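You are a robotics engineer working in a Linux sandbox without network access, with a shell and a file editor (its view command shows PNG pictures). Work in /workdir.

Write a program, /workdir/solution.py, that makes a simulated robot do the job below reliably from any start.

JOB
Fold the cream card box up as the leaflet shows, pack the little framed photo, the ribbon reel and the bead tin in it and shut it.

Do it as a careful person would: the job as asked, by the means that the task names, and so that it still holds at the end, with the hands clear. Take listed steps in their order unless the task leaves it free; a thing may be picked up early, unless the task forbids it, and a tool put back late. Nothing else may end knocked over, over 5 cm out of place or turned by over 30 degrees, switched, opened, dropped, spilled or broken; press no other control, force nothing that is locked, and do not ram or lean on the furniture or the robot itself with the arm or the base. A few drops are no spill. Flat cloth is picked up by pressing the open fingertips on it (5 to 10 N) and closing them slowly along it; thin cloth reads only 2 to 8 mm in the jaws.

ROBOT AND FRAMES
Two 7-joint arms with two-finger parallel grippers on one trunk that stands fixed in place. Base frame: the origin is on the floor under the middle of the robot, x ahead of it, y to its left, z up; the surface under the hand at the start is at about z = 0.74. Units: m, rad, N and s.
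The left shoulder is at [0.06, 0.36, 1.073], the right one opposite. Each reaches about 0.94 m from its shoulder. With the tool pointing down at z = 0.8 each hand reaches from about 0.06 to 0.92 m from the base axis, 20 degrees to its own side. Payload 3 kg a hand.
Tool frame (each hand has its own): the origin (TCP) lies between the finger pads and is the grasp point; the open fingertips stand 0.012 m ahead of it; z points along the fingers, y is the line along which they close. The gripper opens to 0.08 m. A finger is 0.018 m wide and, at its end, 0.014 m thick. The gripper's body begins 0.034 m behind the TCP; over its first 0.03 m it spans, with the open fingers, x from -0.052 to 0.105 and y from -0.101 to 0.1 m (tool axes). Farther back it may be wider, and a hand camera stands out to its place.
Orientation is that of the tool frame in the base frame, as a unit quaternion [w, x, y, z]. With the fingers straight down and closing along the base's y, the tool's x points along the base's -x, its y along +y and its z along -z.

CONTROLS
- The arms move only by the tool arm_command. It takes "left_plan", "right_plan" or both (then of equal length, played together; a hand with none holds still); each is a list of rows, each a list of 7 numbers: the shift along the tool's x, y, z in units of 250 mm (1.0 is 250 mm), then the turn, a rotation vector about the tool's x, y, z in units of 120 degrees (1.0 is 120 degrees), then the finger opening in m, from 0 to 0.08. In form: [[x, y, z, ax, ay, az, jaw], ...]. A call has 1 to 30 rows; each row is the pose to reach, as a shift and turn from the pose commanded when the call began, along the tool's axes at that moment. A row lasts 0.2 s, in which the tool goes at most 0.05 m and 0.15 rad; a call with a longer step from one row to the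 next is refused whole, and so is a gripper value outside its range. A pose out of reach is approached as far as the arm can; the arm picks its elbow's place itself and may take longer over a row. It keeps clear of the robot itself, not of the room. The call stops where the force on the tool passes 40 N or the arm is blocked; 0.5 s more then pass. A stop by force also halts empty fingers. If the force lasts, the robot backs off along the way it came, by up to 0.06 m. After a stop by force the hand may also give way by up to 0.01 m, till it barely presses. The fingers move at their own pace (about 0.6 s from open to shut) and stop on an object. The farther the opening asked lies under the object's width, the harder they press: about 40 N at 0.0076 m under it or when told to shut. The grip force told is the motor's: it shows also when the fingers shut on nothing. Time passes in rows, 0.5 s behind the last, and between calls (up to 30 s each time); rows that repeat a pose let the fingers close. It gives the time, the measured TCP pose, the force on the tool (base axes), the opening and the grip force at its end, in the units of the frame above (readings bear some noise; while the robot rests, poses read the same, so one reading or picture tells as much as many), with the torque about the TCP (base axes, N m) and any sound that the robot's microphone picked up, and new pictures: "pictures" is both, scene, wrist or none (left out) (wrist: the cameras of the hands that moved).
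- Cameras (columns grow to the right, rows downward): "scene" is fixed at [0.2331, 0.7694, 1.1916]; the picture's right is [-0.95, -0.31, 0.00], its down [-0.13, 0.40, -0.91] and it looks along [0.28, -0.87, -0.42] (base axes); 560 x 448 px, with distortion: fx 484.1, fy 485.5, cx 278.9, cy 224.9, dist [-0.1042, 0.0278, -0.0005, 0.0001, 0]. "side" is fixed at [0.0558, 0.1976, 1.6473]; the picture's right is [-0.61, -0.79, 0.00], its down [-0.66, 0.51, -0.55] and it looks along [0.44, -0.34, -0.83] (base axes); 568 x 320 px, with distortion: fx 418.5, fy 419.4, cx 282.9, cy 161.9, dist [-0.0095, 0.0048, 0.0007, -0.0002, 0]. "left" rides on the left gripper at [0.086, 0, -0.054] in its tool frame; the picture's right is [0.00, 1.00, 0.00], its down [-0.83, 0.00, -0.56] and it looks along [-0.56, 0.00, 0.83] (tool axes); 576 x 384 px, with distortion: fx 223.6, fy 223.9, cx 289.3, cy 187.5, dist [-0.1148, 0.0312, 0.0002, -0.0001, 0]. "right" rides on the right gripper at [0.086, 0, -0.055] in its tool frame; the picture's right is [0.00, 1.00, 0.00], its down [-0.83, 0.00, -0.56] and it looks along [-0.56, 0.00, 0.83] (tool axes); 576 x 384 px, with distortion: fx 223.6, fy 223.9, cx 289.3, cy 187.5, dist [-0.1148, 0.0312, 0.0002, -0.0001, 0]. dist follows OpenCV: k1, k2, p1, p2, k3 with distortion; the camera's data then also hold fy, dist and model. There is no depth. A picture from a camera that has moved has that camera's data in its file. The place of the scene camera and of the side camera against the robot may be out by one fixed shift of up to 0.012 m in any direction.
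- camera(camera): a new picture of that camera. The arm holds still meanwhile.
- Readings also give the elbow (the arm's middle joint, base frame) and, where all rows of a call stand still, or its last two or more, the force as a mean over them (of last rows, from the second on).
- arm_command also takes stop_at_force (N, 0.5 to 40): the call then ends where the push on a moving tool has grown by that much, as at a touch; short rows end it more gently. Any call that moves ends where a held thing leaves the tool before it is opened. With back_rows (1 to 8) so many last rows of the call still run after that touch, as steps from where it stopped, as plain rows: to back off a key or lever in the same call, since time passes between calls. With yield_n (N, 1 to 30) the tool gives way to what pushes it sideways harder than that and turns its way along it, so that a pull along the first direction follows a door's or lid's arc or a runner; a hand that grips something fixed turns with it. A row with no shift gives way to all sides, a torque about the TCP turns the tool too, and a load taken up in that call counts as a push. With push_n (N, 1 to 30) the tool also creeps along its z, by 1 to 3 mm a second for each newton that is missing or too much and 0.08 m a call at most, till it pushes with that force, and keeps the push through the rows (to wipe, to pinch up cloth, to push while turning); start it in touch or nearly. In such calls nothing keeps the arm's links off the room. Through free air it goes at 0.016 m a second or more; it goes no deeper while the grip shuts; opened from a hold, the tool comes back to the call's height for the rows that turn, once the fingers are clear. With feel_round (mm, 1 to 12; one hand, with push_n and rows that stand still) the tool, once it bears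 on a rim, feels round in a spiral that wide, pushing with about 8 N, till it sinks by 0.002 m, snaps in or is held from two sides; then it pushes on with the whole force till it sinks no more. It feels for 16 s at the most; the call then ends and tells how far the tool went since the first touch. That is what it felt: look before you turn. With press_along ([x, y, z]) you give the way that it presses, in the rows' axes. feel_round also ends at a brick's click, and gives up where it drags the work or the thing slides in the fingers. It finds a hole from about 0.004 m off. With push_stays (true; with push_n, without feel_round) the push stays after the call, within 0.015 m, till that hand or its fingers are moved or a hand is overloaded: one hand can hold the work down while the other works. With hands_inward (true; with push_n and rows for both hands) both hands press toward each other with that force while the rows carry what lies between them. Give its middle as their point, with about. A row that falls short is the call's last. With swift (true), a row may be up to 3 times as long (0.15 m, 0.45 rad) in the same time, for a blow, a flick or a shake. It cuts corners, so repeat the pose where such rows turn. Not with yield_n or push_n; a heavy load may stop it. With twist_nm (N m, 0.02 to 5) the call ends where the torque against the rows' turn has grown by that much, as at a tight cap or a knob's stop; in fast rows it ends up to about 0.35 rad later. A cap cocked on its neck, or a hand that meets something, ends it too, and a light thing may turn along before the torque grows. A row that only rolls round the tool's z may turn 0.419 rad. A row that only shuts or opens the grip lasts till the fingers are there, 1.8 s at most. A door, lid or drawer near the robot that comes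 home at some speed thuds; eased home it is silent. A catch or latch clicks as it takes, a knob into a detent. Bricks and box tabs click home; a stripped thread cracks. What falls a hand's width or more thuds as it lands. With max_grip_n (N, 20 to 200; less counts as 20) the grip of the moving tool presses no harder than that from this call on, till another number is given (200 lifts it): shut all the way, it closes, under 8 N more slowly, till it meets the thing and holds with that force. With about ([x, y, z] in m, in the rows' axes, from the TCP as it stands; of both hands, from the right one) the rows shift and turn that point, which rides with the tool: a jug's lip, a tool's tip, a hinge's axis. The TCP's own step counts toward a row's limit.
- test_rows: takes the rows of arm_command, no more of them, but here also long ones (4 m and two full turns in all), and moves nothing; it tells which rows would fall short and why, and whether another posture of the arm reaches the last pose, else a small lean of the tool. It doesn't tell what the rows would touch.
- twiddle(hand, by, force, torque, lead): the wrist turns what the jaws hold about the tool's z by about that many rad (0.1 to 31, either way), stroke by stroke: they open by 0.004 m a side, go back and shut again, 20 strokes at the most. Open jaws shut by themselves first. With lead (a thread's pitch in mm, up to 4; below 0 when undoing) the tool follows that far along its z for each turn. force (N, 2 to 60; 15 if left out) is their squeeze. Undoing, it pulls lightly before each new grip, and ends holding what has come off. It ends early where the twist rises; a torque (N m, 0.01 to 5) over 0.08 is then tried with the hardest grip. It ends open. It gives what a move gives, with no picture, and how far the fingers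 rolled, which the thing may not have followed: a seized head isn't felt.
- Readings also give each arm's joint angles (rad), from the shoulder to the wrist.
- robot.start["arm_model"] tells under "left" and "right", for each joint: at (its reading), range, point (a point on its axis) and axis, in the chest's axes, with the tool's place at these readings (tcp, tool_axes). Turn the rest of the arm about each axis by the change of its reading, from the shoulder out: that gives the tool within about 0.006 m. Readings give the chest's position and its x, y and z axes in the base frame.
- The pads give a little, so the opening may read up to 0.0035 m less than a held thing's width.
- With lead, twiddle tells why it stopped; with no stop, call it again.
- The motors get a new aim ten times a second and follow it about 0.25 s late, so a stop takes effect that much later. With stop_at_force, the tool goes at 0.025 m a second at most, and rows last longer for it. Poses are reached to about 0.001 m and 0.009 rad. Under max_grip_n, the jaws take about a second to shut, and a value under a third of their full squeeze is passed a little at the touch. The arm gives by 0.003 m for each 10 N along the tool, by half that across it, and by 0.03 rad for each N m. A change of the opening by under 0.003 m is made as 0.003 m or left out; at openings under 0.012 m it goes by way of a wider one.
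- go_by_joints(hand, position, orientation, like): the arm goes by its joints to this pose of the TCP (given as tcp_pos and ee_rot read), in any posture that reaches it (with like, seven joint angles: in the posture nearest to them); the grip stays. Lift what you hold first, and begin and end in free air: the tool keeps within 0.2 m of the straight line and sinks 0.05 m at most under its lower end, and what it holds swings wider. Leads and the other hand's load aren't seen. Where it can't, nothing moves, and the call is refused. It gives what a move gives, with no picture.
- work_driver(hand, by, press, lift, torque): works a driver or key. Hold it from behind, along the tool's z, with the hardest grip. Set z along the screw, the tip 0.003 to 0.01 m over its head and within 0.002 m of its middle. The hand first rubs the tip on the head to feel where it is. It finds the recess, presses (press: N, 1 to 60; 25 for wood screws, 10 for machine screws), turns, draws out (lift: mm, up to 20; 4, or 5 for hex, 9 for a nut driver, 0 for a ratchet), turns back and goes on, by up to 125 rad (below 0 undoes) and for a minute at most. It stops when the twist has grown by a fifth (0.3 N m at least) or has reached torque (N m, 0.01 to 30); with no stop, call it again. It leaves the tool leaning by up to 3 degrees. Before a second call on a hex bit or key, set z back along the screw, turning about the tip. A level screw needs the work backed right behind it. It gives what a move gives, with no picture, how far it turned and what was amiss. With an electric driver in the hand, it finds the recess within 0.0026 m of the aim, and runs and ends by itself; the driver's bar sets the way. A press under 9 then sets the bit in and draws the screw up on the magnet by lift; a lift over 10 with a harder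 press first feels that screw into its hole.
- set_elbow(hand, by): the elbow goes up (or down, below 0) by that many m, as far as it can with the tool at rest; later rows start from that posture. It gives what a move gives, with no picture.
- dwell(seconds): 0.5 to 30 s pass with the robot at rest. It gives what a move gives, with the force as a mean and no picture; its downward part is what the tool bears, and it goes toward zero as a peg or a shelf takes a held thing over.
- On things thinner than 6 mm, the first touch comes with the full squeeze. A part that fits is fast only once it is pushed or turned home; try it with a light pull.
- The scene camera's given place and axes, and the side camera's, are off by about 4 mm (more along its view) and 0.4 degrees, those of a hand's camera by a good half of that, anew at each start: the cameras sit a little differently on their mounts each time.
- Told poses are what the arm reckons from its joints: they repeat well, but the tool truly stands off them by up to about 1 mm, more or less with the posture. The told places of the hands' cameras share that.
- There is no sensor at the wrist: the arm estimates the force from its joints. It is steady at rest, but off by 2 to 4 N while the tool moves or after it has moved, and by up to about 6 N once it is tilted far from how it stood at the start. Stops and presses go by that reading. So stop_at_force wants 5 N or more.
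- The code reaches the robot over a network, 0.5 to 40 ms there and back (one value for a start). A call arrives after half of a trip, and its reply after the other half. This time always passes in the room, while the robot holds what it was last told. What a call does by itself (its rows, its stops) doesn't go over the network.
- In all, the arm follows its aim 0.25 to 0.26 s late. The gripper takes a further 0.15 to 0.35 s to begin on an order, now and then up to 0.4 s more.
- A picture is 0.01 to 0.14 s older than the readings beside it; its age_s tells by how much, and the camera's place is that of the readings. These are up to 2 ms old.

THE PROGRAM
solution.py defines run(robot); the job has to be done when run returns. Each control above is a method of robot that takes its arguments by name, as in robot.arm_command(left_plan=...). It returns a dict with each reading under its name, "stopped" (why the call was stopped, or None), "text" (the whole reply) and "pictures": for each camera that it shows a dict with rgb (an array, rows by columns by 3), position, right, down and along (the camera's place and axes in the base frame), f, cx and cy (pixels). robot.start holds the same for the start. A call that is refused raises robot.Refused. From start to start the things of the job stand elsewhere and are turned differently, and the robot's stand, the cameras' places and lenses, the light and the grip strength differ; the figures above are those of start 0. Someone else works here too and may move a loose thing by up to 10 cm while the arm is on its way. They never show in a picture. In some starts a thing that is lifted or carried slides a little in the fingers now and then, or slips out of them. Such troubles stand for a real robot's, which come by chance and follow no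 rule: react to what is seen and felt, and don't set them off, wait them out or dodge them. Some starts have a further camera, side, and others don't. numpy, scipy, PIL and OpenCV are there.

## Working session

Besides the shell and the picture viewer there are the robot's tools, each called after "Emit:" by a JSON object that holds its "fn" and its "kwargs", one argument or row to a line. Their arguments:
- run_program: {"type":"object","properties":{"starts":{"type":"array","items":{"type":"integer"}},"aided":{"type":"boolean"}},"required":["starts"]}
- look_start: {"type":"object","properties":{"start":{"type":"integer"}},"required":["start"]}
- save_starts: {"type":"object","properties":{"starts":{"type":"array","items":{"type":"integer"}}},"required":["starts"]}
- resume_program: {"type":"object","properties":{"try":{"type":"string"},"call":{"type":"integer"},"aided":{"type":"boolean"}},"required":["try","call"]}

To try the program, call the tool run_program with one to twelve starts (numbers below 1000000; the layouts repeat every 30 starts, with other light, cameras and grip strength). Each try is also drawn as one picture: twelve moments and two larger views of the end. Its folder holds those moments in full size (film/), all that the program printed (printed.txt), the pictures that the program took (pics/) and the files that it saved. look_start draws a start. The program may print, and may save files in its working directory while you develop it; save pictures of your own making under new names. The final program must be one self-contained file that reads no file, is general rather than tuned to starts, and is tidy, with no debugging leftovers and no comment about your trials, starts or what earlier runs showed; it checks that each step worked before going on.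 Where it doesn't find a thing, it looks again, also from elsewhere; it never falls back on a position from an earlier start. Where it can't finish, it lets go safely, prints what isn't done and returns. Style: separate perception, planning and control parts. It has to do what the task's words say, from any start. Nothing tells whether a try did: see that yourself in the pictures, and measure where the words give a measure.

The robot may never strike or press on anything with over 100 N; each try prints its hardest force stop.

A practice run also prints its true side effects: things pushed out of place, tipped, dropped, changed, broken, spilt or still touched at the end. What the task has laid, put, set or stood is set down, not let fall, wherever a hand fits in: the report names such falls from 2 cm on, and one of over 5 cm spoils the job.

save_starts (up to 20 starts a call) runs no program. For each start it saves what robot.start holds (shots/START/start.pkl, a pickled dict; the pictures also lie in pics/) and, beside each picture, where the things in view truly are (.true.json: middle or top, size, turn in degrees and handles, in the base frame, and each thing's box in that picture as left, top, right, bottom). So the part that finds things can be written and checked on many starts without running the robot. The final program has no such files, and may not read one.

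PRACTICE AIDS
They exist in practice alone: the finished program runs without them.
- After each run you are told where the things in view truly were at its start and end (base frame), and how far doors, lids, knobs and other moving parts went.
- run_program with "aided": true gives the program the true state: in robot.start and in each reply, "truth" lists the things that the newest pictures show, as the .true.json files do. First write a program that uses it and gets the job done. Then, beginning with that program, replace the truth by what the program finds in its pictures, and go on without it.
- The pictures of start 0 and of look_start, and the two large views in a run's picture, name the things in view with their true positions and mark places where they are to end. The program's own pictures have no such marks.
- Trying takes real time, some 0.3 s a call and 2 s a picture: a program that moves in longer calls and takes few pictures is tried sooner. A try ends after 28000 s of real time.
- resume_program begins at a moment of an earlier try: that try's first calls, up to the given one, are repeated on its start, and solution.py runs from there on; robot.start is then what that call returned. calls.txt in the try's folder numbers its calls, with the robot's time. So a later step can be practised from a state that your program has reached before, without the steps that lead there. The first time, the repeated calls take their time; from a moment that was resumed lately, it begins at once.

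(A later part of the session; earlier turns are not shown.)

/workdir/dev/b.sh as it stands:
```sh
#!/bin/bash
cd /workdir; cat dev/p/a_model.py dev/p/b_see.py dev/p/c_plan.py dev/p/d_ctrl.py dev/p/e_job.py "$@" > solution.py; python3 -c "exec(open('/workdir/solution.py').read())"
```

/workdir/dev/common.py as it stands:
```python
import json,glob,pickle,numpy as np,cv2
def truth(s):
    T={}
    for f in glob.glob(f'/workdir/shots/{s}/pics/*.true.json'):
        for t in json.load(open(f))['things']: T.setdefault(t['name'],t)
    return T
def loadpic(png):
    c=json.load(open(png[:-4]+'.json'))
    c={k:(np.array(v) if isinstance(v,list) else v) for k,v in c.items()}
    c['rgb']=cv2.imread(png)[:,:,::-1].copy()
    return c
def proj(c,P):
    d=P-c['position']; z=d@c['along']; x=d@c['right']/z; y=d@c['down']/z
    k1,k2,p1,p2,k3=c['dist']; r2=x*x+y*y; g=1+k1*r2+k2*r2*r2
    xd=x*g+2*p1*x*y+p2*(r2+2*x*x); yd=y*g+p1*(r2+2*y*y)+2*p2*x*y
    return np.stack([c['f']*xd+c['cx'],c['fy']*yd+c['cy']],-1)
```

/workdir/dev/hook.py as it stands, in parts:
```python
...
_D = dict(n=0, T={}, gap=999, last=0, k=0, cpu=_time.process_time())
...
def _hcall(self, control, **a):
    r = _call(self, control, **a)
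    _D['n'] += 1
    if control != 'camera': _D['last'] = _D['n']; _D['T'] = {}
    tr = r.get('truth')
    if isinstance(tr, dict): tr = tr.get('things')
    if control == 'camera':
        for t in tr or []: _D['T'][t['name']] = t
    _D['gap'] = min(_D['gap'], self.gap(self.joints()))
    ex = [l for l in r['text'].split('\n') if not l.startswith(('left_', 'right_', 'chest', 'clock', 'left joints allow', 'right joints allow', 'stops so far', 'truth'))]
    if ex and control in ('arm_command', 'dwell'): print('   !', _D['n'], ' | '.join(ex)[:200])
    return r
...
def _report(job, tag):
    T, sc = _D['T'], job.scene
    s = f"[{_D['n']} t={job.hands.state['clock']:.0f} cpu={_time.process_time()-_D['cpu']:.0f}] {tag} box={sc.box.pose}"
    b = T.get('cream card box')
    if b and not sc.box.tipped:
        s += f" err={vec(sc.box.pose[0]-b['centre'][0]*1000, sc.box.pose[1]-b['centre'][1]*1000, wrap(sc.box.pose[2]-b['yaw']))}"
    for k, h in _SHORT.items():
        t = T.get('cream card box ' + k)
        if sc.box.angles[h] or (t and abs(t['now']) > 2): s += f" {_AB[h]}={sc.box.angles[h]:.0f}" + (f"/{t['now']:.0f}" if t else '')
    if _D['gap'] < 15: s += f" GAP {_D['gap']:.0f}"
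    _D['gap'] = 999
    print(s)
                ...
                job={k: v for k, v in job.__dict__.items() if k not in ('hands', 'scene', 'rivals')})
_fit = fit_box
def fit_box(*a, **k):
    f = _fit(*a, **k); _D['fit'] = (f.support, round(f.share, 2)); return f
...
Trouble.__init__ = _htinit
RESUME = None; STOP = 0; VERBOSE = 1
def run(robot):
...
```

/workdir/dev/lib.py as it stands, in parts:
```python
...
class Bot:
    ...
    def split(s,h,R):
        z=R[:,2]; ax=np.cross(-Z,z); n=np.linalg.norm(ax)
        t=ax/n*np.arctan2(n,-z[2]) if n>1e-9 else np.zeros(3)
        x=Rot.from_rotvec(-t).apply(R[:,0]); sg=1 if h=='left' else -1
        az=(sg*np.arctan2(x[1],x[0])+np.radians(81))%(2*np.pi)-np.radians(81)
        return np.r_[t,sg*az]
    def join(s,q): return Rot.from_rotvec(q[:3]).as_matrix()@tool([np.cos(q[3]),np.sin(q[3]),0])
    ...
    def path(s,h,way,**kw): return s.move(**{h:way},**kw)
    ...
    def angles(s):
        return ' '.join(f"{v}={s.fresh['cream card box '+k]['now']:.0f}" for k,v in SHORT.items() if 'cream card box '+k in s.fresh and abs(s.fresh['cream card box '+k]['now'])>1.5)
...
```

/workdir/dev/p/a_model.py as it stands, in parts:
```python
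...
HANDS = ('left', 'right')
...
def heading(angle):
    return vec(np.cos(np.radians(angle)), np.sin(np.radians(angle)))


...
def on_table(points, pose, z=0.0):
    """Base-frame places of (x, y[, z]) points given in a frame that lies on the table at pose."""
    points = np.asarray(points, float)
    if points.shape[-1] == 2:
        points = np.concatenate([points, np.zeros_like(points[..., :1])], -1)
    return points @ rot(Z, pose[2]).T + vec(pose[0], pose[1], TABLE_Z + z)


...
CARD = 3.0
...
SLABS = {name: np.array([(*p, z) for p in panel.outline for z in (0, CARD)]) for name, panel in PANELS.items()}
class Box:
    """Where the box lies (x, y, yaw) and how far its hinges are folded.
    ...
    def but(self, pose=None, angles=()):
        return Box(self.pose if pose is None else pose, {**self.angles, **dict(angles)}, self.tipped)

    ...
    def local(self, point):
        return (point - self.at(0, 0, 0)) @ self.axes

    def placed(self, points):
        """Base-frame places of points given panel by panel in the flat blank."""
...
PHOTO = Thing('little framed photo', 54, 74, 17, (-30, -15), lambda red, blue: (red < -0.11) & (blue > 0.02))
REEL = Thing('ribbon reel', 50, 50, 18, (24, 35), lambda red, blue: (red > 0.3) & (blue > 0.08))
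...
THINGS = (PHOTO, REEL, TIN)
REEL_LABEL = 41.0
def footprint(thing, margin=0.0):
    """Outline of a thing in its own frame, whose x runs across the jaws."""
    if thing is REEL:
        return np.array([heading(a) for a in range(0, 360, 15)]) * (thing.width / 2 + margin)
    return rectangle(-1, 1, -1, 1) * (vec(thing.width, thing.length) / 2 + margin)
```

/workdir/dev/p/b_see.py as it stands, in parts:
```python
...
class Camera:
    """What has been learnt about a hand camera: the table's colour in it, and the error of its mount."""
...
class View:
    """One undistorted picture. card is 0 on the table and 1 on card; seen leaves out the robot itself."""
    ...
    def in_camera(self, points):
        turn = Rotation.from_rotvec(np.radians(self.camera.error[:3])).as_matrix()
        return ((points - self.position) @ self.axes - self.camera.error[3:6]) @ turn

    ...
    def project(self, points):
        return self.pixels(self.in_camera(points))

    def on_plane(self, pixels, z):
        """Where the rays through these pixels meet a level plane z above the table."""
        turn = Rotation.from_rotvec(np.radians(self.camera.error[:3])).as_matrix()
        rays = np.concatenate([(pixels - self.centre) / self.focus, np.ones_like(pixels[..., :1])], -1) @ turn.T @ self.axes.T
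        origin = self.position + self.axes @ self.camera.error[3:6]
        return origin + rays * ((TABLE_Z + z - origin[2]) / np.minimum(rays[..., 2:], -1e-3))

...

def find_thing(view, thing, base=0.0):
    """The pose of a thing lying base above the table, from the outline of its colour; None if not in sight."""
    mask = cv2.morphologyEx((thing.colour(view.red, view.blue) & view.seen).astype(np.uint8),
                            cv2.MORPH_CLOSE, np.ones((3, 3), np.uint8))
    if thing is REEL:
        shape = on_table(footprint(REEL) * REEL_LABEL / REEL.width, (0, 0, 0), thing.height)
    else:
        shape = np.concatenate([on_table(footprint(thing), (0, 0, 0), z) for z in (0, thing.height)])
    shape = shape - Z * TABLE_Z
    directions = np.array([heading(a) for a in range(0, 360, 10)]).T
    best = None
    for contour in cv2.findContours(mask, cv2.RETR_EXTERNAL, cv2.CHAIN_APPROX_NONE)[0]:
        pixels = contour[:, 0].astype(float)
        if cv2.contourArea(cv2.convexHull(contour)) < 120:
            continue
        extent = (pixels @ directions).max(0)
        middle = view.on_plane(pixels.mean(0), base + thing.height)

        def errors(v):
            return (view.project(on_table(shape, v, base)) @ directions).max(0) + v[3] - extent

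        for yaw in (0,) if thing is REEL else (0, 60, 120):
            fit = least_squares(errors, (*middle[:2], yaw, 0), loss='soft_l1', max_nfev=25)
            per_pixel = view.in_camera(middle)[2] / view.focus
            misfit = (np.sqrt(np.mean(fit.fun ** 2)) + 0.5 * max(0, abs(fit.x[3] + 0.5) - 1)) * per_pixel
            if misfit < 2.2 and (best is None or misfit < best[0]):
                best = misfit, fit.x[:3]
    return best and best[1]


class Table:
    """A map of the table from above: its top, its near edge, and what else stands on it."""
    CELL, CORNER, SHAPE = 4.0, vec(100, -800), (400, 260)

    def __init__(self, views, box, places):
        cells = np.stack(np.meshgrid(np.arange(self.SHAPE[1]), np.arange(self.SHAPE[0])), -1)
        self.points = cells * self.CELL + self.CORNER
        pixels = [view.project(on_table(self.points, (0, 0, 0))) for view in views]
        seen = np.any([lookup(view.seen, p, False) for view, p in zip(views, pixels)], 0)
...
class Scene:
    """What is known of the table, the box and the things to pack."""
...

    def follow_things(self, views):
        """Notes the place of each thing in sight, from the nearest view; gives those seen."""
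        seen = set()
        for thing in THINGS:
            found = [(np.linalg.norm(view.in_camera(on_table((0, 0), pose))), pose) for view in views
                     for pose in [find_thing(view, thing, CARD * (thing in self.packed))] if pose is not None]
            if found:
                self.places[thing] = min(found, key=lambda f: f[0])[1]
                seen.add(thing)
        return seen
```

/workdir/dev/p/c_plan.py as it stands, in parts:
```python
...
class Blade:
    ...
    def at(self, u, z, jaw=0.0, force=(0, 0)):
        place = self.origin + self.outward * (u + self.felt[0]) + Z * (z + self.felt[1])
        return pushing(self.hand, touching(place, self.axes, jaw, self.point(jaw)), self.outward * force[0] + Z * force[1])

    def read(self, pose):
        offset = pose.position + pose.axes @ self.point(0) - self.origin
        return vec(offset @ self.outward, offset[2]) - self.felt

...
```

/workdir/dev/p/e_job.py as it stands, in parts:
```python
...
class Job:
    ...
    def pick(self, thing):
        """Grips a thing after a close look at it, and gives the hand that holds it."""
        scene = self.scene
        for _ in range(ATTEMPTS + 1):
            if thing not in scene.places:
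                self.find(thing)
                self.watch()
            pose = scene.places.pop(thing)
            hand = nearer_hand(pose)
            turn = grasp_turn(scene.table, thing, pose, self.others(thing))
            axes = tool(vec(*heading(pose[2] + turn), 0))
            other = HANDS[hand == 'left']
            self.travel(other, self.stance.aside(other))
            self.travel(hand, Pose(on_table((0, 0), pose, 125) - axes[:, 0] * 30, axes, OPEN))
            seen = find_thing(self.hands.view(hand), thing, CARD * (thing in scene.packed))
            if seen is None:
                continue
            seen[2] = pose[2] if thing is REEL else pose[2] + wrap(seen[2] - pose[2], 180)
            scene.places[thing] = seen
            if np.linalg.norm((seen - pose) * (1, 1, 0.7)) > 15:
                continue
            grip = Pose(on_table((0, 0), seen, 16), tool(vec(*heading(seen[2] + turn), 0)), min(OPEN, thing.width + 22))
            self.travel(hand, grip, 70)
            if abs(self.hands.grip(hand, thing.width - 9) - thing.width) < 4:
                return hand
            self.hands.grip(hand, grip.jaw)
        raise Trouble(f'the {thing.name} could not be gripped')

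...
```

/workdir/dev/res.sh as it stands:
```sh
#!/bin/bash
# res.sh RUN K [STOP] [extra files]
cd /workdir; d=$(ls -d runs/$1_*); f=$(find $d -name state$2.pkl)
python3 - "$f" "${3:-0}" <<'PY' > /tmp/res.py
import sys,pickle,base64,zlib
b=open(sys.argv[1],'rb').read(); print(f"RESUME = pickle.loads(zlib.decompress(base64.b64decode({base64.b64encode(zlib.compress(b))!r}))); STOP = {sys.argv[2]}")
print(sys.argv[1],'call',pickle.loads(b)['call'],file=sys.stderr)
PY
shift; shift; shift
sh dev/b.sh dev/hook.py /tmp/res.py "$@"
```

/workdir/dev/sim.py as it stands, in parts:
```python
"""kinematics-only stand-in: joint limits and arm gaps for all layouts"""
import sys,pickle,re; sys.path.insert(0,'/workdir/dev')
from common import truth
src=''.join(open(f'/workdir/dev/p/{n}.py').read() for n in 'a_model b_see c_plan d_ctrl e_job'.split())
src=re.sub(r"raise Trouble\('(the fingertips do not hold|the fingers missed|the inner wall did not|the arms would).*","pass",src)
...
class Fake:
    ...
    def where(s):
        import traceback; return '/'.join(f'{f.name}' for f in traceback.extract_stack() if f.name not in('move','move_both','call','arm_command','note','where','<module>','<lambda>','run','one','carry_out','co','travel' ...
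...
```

```bash
cd /workdir; head -c 5200 runs/066_start5/printed.txt | cut -c1-200; ls runs/066_start5/pics | tail -12; python3 - <<'EOF'
import cv2,glob,numpy as np
f=sorted(glob.glob('/workdir/runs/066_start5/pics/*.png'))[-2:]
cv2.imwrite('/workdir/out/m1.png',np.concatenate([cv2.imread(x) for x in f],1))
EOF
```

```text
[16 t=28 cpu=14] survey (102, 0.95) box=[511.  -12.8 182.9] err=[-1.   0.2 -0.1]
   edge 332.0 things {'photo': array([643.9, 229.8, 110.1]), ' reel': array([507.6, 234.4,  -4.5]), 'd tin': array([ 553.6, -365. ,    3.7])} cam [array([-0.6,  0.1, -0. ,  1.4, -2.1, -5.5,  0.4]), ar
== 1 fold the near side (call 14)
[34 t=60 cpu=16] inspect (195, 0.98) box=[511.2 -12.7 182.9] err=[-0.8  0.3 -0.1]
[39 t=69 cpu=17]   confirm (65, 1.0) box=[511.3 -13.5 182.9] err=[-0.7 -0.5 -0.1]
[57 t=106 cpu=19] inspect (190, 0.88) box=[511.4 -13.8 182.5] err=[-0.6  0.2  0.5] Rs=87 RFe=0/-13 RBe=0/-13 GAP 11
== 2 fold the far side (call 55)
[62 t=117 cpu=21]   confirm (65, 0.86) box=[511.2 -14.4 182.6] err=[-0.8 -0.4  0.6] Rs=87/87 RBe=0/-13
[80 t=157 cpu=23] inspect (178, 0.79) box=[508.5 -14.1 183.2] err=[-0.5 -0.1  0.2] Rs=87 Ls=86 RFe=0/-13 LFe=0/-13 LBe=0/-13 GAP 11
== 3 fold the near back ear (call 78)
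[85 t=166 cpu=25]   confirm (120, 0.83) box=[508.5 -13.6 183.2] err=[-0.5  0.4  0.2] Rs=87/87 Ls=86/86 RFe=0/-13 LFe=0/-13
[99 t=198 cpu=28] inspect (187, 0.84) box=[508.  -13.8 183.3] err=[-1.   0.2  0.3] Rs=85 Ls=86 RFe=0/-13 LFe=0/-13 RBe=92 LBe=0/-13
== 4 fold the far back ear (call 97)
[104 t=207 cpu=29]   confirm (126, 0.88) box=[508.  -13.4 183.3] err=[-1.   0.6  0.3] Rs=85/83 Ls=86/86 RFe=0/-13 LFe=0/-13 RBe=92
[118 t=239 cpu=31] inspect (195, 0.87) box=[507.6 -13.4 183.2] err=[-0.4 -0.4  0.2] Rs=84 Ls=83 RFe=0/-13 LFe=0/-13 RBe=92 LBe=92/92
== 5 fold the near front ear (call 116)
[123 t=247 cpu=33]   confirm (53, 0.71) box=[507.8 -14.3 183.3] err=[-0.2 -1.3  0.3] Rs=84 Ls=83 RFe=0/-13 RBe=92/93 LBe=92/92
[137 t=279 cpu=35] inspect (210, 0.93) box=[507.3 -13.8 183.1] err=[-0.7 -0.8  0.1] Rs=82 Ls=83 RFe=94/92 LFe=0/-13 RBe=92 LBe=92/92
== 6 fold the far front ear (call 135)
[142 t=287 cpu=36]   confirm (67, 0.87) box=[507.6 -14.4 183.3] err=[-0.4 -1.4  0.3] Rs=82 Ls=83 RFe=94/92 RBe=92/93 LBe=92/92
[156 t=320 cpu=38] inspect (221, 0.99) box=[507.3 -13.9 183.1] err=[-0.7  0.1  0.1] Rs=82 Ls=82 RFe=95/92 LFe=94/93 RBe=92 LBe=92/92
== 7 true the sides (call 154)
[161 t=328 cpu=39]   confirm (77, 0.99) box=[507.5 -14.7 183.2] err=[-0.5 -0.7  0.2] Rs=82 Ls=82 RFe=95/92 LFe=94/93 RBe=92/93 LBe=92/92
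[176 t=350 cpu=42] inspect (234, 0.98) box=[503.5 -14.2 183.6] err=[-0.5 -0.2  0.6] Rs=88 Ls=88 RFe=96/92 LFe=96/93 RBe=92 LBe=92/92
== 8 roll and lock the front wall (call 174)
[181 t=360 cpu=42]   confirm (79, 1.0) box=[503.3 -15.  183.6] err=[-0.7 -1.   0.6] Rs=88/87 Ls=88/87 RFe=96/92 LFe=96/93 RBe=92/93 LBe=92/92
   ! 194 heard: click, click
[206 t=424 cpu=46] inspect (241, 0.9) box=[502.5 -14.1 183.5] err=[-0.5 -1.1  0.5] Rs=90 Ls=90 RFe=96/90 LFe=96/90 RBe=92 LBe=92/92 F=91/89 T=85/85 I=96/94
== 9 fold the back wall (call 204)
[211 t=434 cpu=47]   confirm (90, 0.99) box=[502.6 -15.3 183.8] err=[-0.4 -2.3  0.8] Rs=90 Ls=90 RFe=96 LFe=96/90 RBe=92/93 LBe=92/92 F=91/89 T=85/85 I=96/94
[225 t=466 cpu=50] inspect (150, 0.71) box=[503.4 -14.  183.3] Rs=91 Ls=92 RFe=96/90 LFe=96/90 RBe=93/92 LBe=92/91 F=91/89 T=85/85 I=96/94 B=43
== 10 fold the near wing (call 223)
[234 t=481 cpu=50]   confirm (58, 0.98) box=[502.8 -14.1 183.3] Rs=91/90 Ls=92/90 RFe=96 LFe=96 RBe=93/92 LBe=92/91 F=91 T=85/85 I=96/94 B=43/42
[253 t=522 cpu=53] inspect (156, 0.74) box=[502.4 -13.  183.7] Rs=90 Ls=92 RFe=96/90 LFe=96/90 RBe=93/92 LBe=93/91 F=91/89 T=85/85 I=96/94 B=43 Rw=93/94
== 11 fold the far wing (call 251)
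[262 t=537 cpu=54]   confirm (60, 1.0) box=[502.1 -12.8 183.7] Rs=90/90 Ls=92/90 RFe=96 LFe=96 RBe=93/92 LBe=93/91 F=91 T=85/85 I=96/94 B=43/42 Rw=93/94
[281 t=576 cpu=57] inspect (158, 0.77) box=[500.6 -11.2 183.3] Rs=91 Ls=90 RFe=96/90 LFe=96/90 RBe=93/92 LBe=93/91 F=91/89 T=85/85 I=96/94 B=42 Rw=93/94 Lw=94/94
== 12 fold the flap (call 279)
[290 t=593 cpu=58]   confirm (62, 0.97) box=[500.2 -11.  183.3] Rs=91/90 Ls=90/90 RFe=96 LFe=96 RBe=93/92 LBe=93/91 F=91 T=85/85 I=96/94 B=42/41 Rw=93/94 Lw=94/94
[309 t=636 cpu=62] inspect (163, 0.78) box=[500.4 -10.8 183.2] Rs=91 Ls=91 RFe=96/90 LFe=96/90 RBe=94/92 LBe=94/91 F=91/89 T=85/85 I=96/94 B=42 Fl=58/58 Rw=93/94 Lw=94/94 GAP 6
== 13 set the tray down (call 307)
[329 t=670 cpu=65] inspect (289, 0.96) box=[501.2 -12.5 183.4] err=[ 0.2 -1.5  0.4] Rs=90 Ls=90 RFe=96/90 LFe=96/90 RBe=94/92 LBe=94 F=91/89 T=85/84 I=96/95 B=40/40 Fl=58/58 Rw=95/94 Lw=96/94
== 14 pack the little framed photo (call 327)
[350 t=704 cpu=67] inspect (285, 0.95) box=[502.1 -12.5 183.2] err=[ 0.1 -2.5  0.2] Rs=90 Ls=90 RFe=96/90 LFe=96/90 RBe=94/92 LBe=94 F=89/89 T=85/84 I=96/95 B=40/40 Fl=59/58 Rw=96/94 Lw=96/94
[380 t=748 cpu=70] inspect (280, 0.95) box=[509.6 -11.1 182.9] err=[-0.4 -2.1 -0.1] Rs=90 Ls=90 RFe=96/90 LFe=96/90 RBe=93/92 LBe=94 F=90/89 T=86/84 I=96/95 B=40/40 Fl=59/58 Rw=95/94 Lw=96/94
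[410 t=792 cpu=72] inspect (292, 0.96) box=[510.1 -11.  182.7] err=[-0.9 -2.  -0.3] Rs=90 Ls=89 RFe=96/90 LFe=96/90 RBe=93 LBe=94/91 F=89/89 T=86/84 I=96/95 B=40/40 Fl=59/58 Rw=95/94 Lw=95/94
   TROUBLE at 410 ['<module>:74', 'run:1597', 'run:1502', 'carry_out:1493']
Giving up: could not pack the little framed photo. Not done: pack the little framed photo, pack the ribbo
428_right.json
428_right.png
432_left.json
432_left.png
433_right.json
433_right.png
444_left.json
444_left.png
458_left.json
458_left.png
459_right.json
459_right.png
```

View /workdir/out/m1.png

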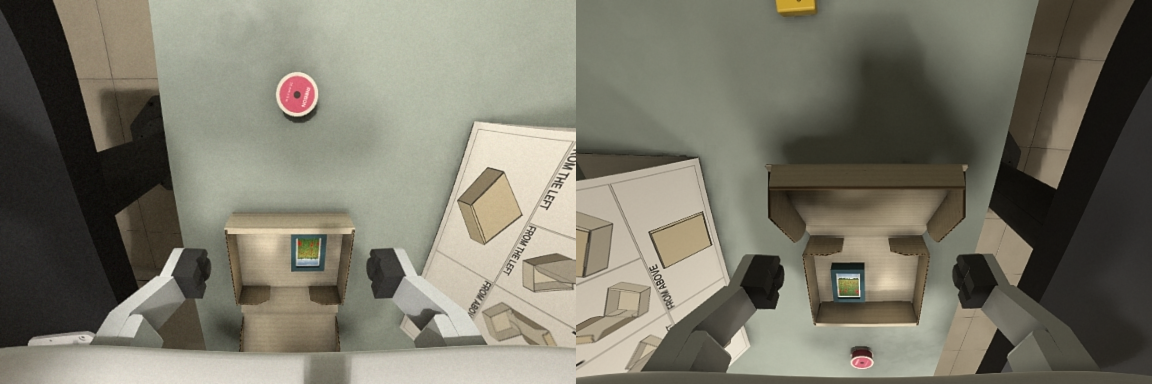

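```bash
cd /workdir; cat > dev/off.py <<'EOF'
import sys,pickle,glob,json; sys.path.insert(0,'/workdir/dev')
from common import loadpic
exec(''.join(open(f'/workdir/dev/p/{n}.py').read() for n in 'a_model b_see c_plan d_ctrl e_job'.split()))
np.set_printoptions(precision=1,suppress=True,linewidth=200)
def rundir(r): return sorted(glob.glob(f'/workdir/runs/{r}*'))[0]
def load(r,k):
    st=pickle.load(open(f'{rundir(r)}/state{k}.pkl','rb')); sc=Scene(); by={t.name:t for t in THINGS}
    sc.box=Box(*st['box']); sc.places={by[n]:p for n,p in st['places'].items()}; sc.packed={by[n] for n in st['packed']}
    sc.table=Table.__new__(Table); sc.table.__dict__.update(st['table']); cams={h:Camera() for h in HANDS}
    for h in HANDS: cams[h].__dict__.update(st['cams'][h])
    return sc,cams,st
def view(r,n,cams):
    """n: call number; needs the hook's masks.pkl"""
    M=[]
    with open(f'{rundir(r)}/masks.pkl','rb') as f:
        try:
            while 1: M.append(pickle.load(f))
        except EOFError: pass
    i=[m[0] for m in M].index(n); _,h,solids,balls=M[i]
    files=[f for f in sorted(glob.glob(f'{rundir(r)}/pics/*.png'),key=lambda f:int(f.split('/')[-1].split('_')[0]))]
    return View(loadpic(files[len(files)-len(M)+i]),cams[h],solids,balls)
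def draw(v,box=None,card=False):
    im=(np.dstack([v.card*200]*3)*np.where(v.clear[...,None],1,(1,.5,.5)) if card else v.rgb*np.where(v.seen[...,None],1,.5)).clip(0,255).astype(np.uint8).copy()
    if box is not None:
        for slab in box.placed(SLABS): cv2.polylines(im,[np.round(v.project(slab[1::2])*16).astype(np.int32)],True,(0,255,255),1,cv2.LINE_AA,4)
    return im[20:-20,20:-20,::-1]
EOF
python3 - <<'EOF'
s=open('dev/hook.py').read()
s=s.replace("_fit = fit_box\n","""_vinit = View.__init__
def _hvinit(self, picture, camera, solids=(), balls=()):
    balls = list(balls); pickle.dump((_D['n'], _D['hand'], solids, balls), open('masks.pkl', 'ab')); _vinit(self, picture, camera, solids, balls)
View.__init__ = _hvinit
_fit = fit_box
""").replace("    _D['n'] += 1\n","    _D['n'] += 1; _D['hand'] = a.get('camera')\n")
s=s.replace("""        if sc.box.angles[h] or (t and abs(t['now']) > 2): s +=""","""        now = (round(sc.box.angles[h]), t and round(t['now'])); was = _D.setdefault('was', {}).get(h, (0, 0))
        if abs(now[0] - was[0]) > 2.5 or (t and abs(now[1] - (was[1] or 0)) > 2.5 and now[1] > -5): _D['was'][h] = (now[0], now[1] if t else was[1]); s +=""")
s=s.replace("VERBOSE = 1","VERBOSE = 0")
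open('dev/hook.py','w').write(s)
exec(open('dev/off.py').read())
sc,cams,st=load('066',14); box=sc.box.but((510.1,-11,182.7))
for f,h in (('458_left','left'),('459_right','right')):
    v=View(loadpic(f'runs/066_start5/pics/{f}.png'),cams[h]); p=find_thing(v,PHOTO,3); print(p, p is not None and box.local(on_table(footprint(PHOTO),p)))
    u=np.round(v.project(box.at(-28-23,-14,20))).astype(int); print(v.red[u[1],u[0]-3:u[0]+4]*100,v.blue[u[1],u[0]-3:u[0]+4]*100)
    m=PHOTO.colour(v.red,v.blue); u=np.round(v.project(box.at(-28,-14,20))).astype(int)
    print('\n'.join(''.join('#' if c else '.' for c in r) for r in m[u[1]-28:u[1]+28:3,u[0]-28:u[0]+28]))
EOF
```

```text
None False
[  1.   -5.8 -18.3 -29.1 -29.5 -20.6  -7.6] [-4.7  2.4  8.2 11.7 11.1  7.5  2.6]
........................................................
........................................................
........................................................
........................................................
.............######......................######.........
.............###...........................####.........
............####...........................###..........
............####...........................###..........
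............#####.........................####..........
............####..........................####..........
............####..........................####..........
............####..........................####..........
.............###.........................####...........
.............###.........................####...........
.............##########.#..##...#############...........
..............##############################............
........................................................
........................................................
........................................................
None False
[-12.7 -24.4 -29.1 -25.3 -14.   -5.2  -2. ] [  7.1  12.   13.9  12.2   6.8  -0.5 -11.3]
........................................................
........................................................
........................................................
............##############################..............
...........################################.............
...........####....##...................###.............
...........####.........................###.............
...........####.........................####............
...........####.........................####............
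...........#####........................####............
............####........................####............
............####.........................###............
............####.........................###............
.............####.......................####............
.............###############################............
.......................##...............................
........................................................
........................................................
........................................................
```

```bash
cd /workdir; python3 - <<'EOF'
p='dev/p/b_see.py'; s=open(p).read()
a=s.index("def find_thing"); b=s.index("class Table:")
s=s[:a]+'''def find_thing(views, thing, base=0.0):
    """The pose of a thing lying base above the table, from the outline of its colour; None if not in sight."""
    top = footprint(thing) * (REEL_LABEL / REEL.width if thing is REEL else 1)
    top = np.c_[top, np.full(len(top), thing.height)]
    shapes = [top] if thing is REEL else [np.r_[top, top * (1, 1, 0)], np.r_[top, top * (1, 1, 0.8)]]
    directions = np.array([heading(a) for a in range(0, 360, 10)]).T
    best, least = None, 2.5
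    for view in views:
        mask = (thing.colour(view.red, view.blue) & view.seen).astype(np.uint8)
        mask = cv2.morphologyEx(mask, cv2.MORPH_CLOSE, np.ones((3, 3), np.uint8))
        for contour in cv2.findContours(mask, cv2.RETR_EXTERNAL, cv2.CHAIN_APPROX_NONE)[0]:
            pixels = contour[:, 0].astype(float)
            middle = view.on_plane(pixels.mean(0), base + thing.height)
            per_pixel = view.in_camera(middle)[2] / view.focus
            if per_pixel > 3 or not 0.3 < cv2.contourArea(cv2.convexHull(contour)) * per_pixel ** 2 / (thing.width * thing.length) < 2.5:
                continue
            extent = (pixels @ directions).max(0)
            for shape, yaw in itertools.product(shapes, (0,) if thing is REEL else (0, 60, 120)):
                fit = least_squares(lambda v: (view.project(on_table(shape, v, base)) @ directions).max(0) + v[3] - extent,
                                    (*middle[:2], yaw, 0), loss='soft_l1', max_nfev=20)
                misfit = (0.2 + np.sqrt(np.mean(fit.fun ** 2)) + 0.5 * max(0, abs(fit.x[3] + 0.5) - 1)) * per_pixel
                if misfit < least:
                    best, least = fit.x[:3], misfit
    return best


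'''+s[b:]
a=s.index("    def follow_things")
s=s[:a]+'''    def follow_things(self, views, things=THINGS):
        """Notes the place of each of these things that is in sight, and gives those."""
        found = {thing: find_thing(views, thing, CARD * (thing in self.packed)) for thing in things}
        found = {thing: pose for thing, pose in found.items() if pose is not None}
        self.places.update(found)
        return found
'''
open(p,'w').write(s)
p='dev/p/e_job.py'; s=open(p).read()
s=s.replace("find_thing(self.hands.view(hand), thing,","find_thing([self.hands.view(hand)], thing,")
open(p,'w').write(s)
exec(open('dev/off.py').read())
sc,cams,st=load('066',14); box=sc.box.but((510.1,-11,182.7))
for f,h in (('458_left','left'),('459_right','right')):
    v=View(loadpic(f'runs/066_start5/pics/{f}.png'),cams[h]); p=find_thing([v],PHOTO,3); print(p,find_thing([v],REEL))
EOF
sh dev/res.sh 066 14
```

```text
[539.3   2.8   2.4] [507.2 234.2   0.5]
[539.2   5.8   3.3] [508.8 233.7   2.6]runs/066_start5/state14.pkl call 327
dev/res.sh: line 9: shift: shift count out of range
```

Emit:
{"fn": "resume_program", "kwargs": {
  "try": "066_start5",
  "call": 327,
  "aided": true
}}

```text
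start 5: the program ran to its end; ended at 818 s after 91 calls; force stops 0; side effects: none; picture: runs/067_start5/film.png
truly, at the start (base frame, m): cream card box middle [0.512, -0.013, 0.741], turned -177.0 degrees; little framed photo middle [0.645, 0.23, 0.748], turned -71.0 degrees; cream card box inside top [0.512, -0.014, 0.743], turned -177.0 degrees; ribbon reel middle [0.509, 0.235, 0.749], turned -103.0 degrees; bead tin middle [0.553, -0.365, 0.749], turned -85.0 degrees; cream card box lid middle [0.521, -0.206, 0.741], turned to 0.0 degrees (shut 90.0, open 0.0); cream card box right lid wing middle [0.422, -0.213, 0.741], turned to 0.0 degrees (shut 90.0, open 0.0); cream card box back wall middle [0.516, -0.112, 0.741], turned to -0.0 degrees (shut 90.0, open 0.0); cream card box lid flap middle [0.525, -0.295, 0.741], turned to 0.0 degrees (shut 90.0, open 0.0); cream card box right back ear middle [0.408, -0.117, 0.741], turned to 0.0 degrees (shut 90.0, open 0.0); cream card box left front ear middle [0.616, 0.094, 0.741], turned to -0.0 degrees (shut 90.0, open 0.0); cream card box inner wall middle [0.504, 0.138, 0.741], turned to 0.0 degrees (shut 90.0, open 0.0); cream card box left lid wing middle [0.62, -0.204, 0.741], turned to 0.0 degrees (shut 90.0, open 0.0); cream card box wall top middle [0.506, 0.112, 0.741], turned to -0.0 degrees (shut 90.0, open 0.0); cream card box front wall middle [0.507, 0.086, 0.741], turned to -0.0 degrees (shut 90.0, open 0.0); cream card box left back ear middle [0.625, -0.106, 0.741], turned to 0.0 degrees (shut 90.0, open 0.0)
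truly, at the end (base frame, m): cream card box middle [0.5, -0.009, 0.741], turned -176.0 degrees; little framed photo middle [0.532, 0.006, 0.751], turned -177.0 degrees; cream card box inside top [0.5, -0.01, 0.743], turned -176.0 degrees; ribbon reel middle [0.479, -0.048, 0.752], turned -129.0 degrees; bead tin middle [0.462, 0.013, 0.752], turned -86.0 degrees; cream card box wall top middle [0.495, 0.065, 0.787], turned to 84.1 degrees (shut 90.0, open 0.0); cream card box front wall middle [0.495, 0.068, 0.764], turned to 89.4 degrees (shut 90.0, open 0.0); cream card box inner wall middle [0.495, 0.061, 0.765], turned to 95.0 degrees (shut 90.0, open 0.0); cream card box lid flap middle [0.495, 0.056, 0.764], turned to 85.1 degrees (shut 90.0, open 0.0); cream card box right front ear middle [0.437, 0.061, 0.764], turned to 89.6 degrees (shut 90.0, open 0.0); cream card box left front ear middle [0.553, 0.068, 0.764], turned to 89.6 degrees (shut 90.0, open 0.0); cream card box back wall middle [0.505, -0.086, 0.764], turned to 87.3 degrees (shut 90.0, open 0.0); cream card box right back ear middle [0.444, -0.086, 0.764], turned to 89.4 degrees (shut 90.0, open 0.0); cream card box left back ear middle [0.566, -0.078, 0.764], turned to 89.4 degrees (shut 90.0, open 0.0); cream card box lid middle [0.5, -0.016, 0.784], turned to 94.5 degrees (shut 90.0, open 0.0); cream card box right lid wing middle [0.419, -0.019, 0.767], turned to 93.4 degrees (shut 90.0, open 0.0)
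truly, parts that move: cream card box lid turns from 90 (shut) to 0 (open) degrees: 0 at the start, -0.9 to 94.5 on the way, 94.5 at the end; cream card box right lid wing turns from 90 (shut) to 0 (open) degrees: 0 at the start, 0 to 158.2 on the way, 93.4 at the end; cream card box back wall turns from 90 (shut) to 0 (open) degrees: -0 at the start, -0 to 90.6 on the way, 87.3 at the end; cream card box lid flap turns from 90 (shut) to 0 (open) degrees: 0 at the start, 0 to 100 on the way, 85.1 at the end; cream card box right back ear turns from 90 (shut) to 0 (open) degrees: 0 at the start, -27.9 to 156.4 on the way, 89.4 at the end; cream card box left front ear turns from 90 (shut) to 0 (open) degrees: -0 at the start, -27.9 to 156.5 on the way, 89.6 at the end; cream card box inner wall turns from 90 (shut) to 0 (open) degrees: 0 at the start, 0 to 101.9 on the way, 95 at the end; cream card box left lid wing turns from 90 (shut) to 0 (open) degrees: 0 at the start, 0 to 157.8 on the way, 93.2 at the end
== 14 pack the little framed photo (call 327)
[348 t=701 cpu=3] inspect (282, 0.93) box=[501.7 -12.1 183.3] err=[-0.3 -1.1  0.3] Rs=90 Ls=90 RFe=96/90 LFe=96/90 RBe=94 LBe=94/91 F=92/89 T=85/84 I=96/95 B=40/40 Fl=59/58 Rw=95/94 Lw=95/94
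== 15 pack the ribbon reel (call 346)
[369 t=732 cpu=6] inspect (279, 0.91) box=[501.6 -12.1 183.3] err=[-0.4 -1.1  0.3] F=95/89
== 16 pack the bead tin (call 367)
[390 t=764 cpu=9] inspect (288, 0.94) box=[498.5 -11.6 183.7] err=[-0.5 -1.6 -0.3]
== 17 shut the lid (call 388)
[418 t=818 cpu=13] inspect (233, 0.9) box=[499.6  -8.9 184.1] err=[-0.4  0.1  0.1] RBe=93/89 B=90/87 L=92/94 Fl=89/85
The box is folded, packed and shut.
```

View /workdir/runs/067_start5/film.png

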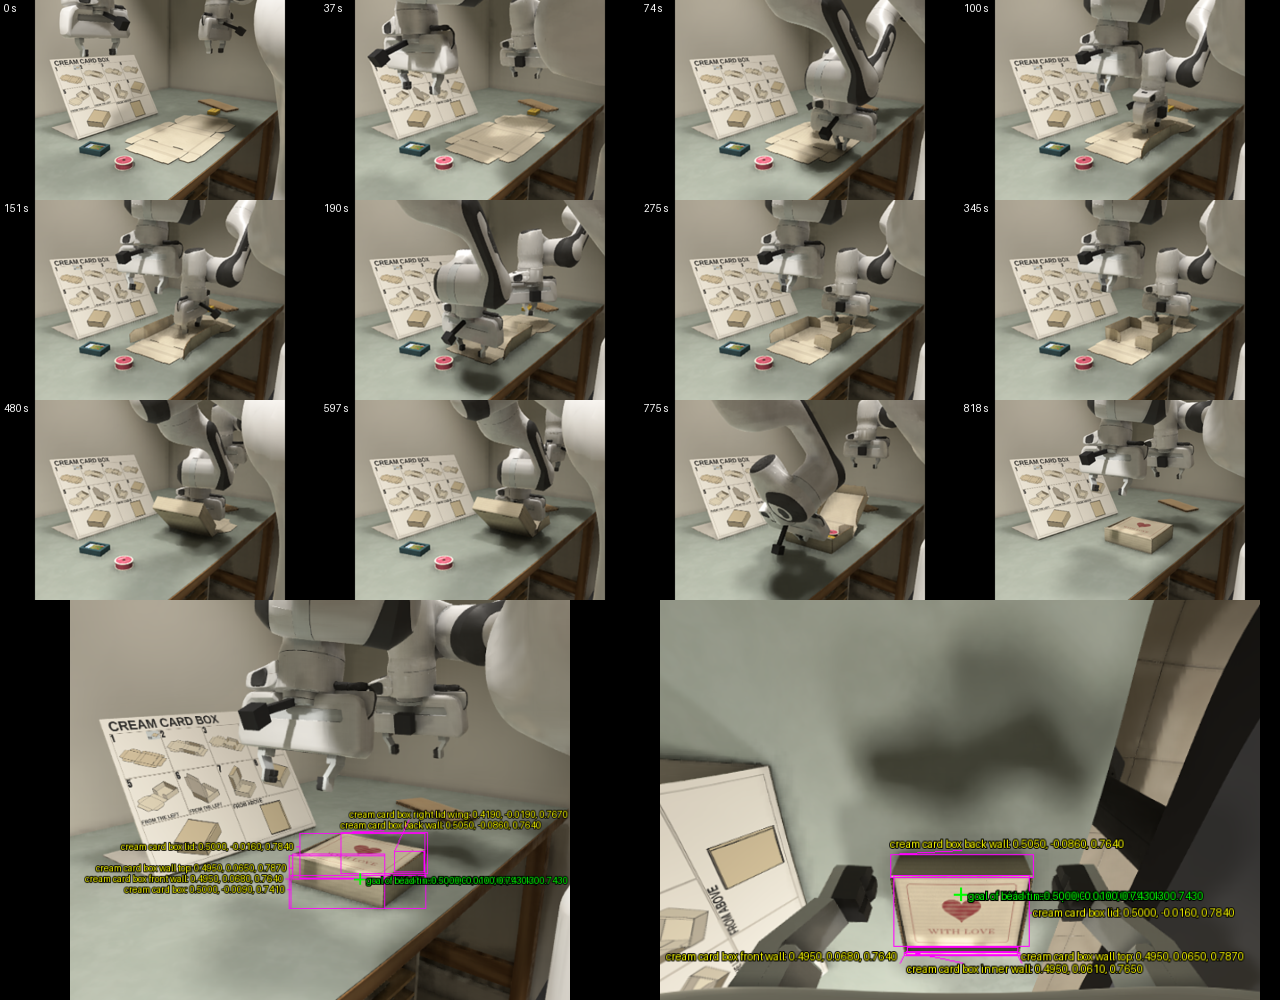

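```bash
cd /workdir; sed -i 's/^shift; shift; shift$/set -- "${@:4}"/' dev/res.sh; sed -i 's/^sh dev\/b.sh/bash dev\/b.sh/' dev/res.sh; sh dev/b.sh dev/hook.py
```

```text
(no output)
```

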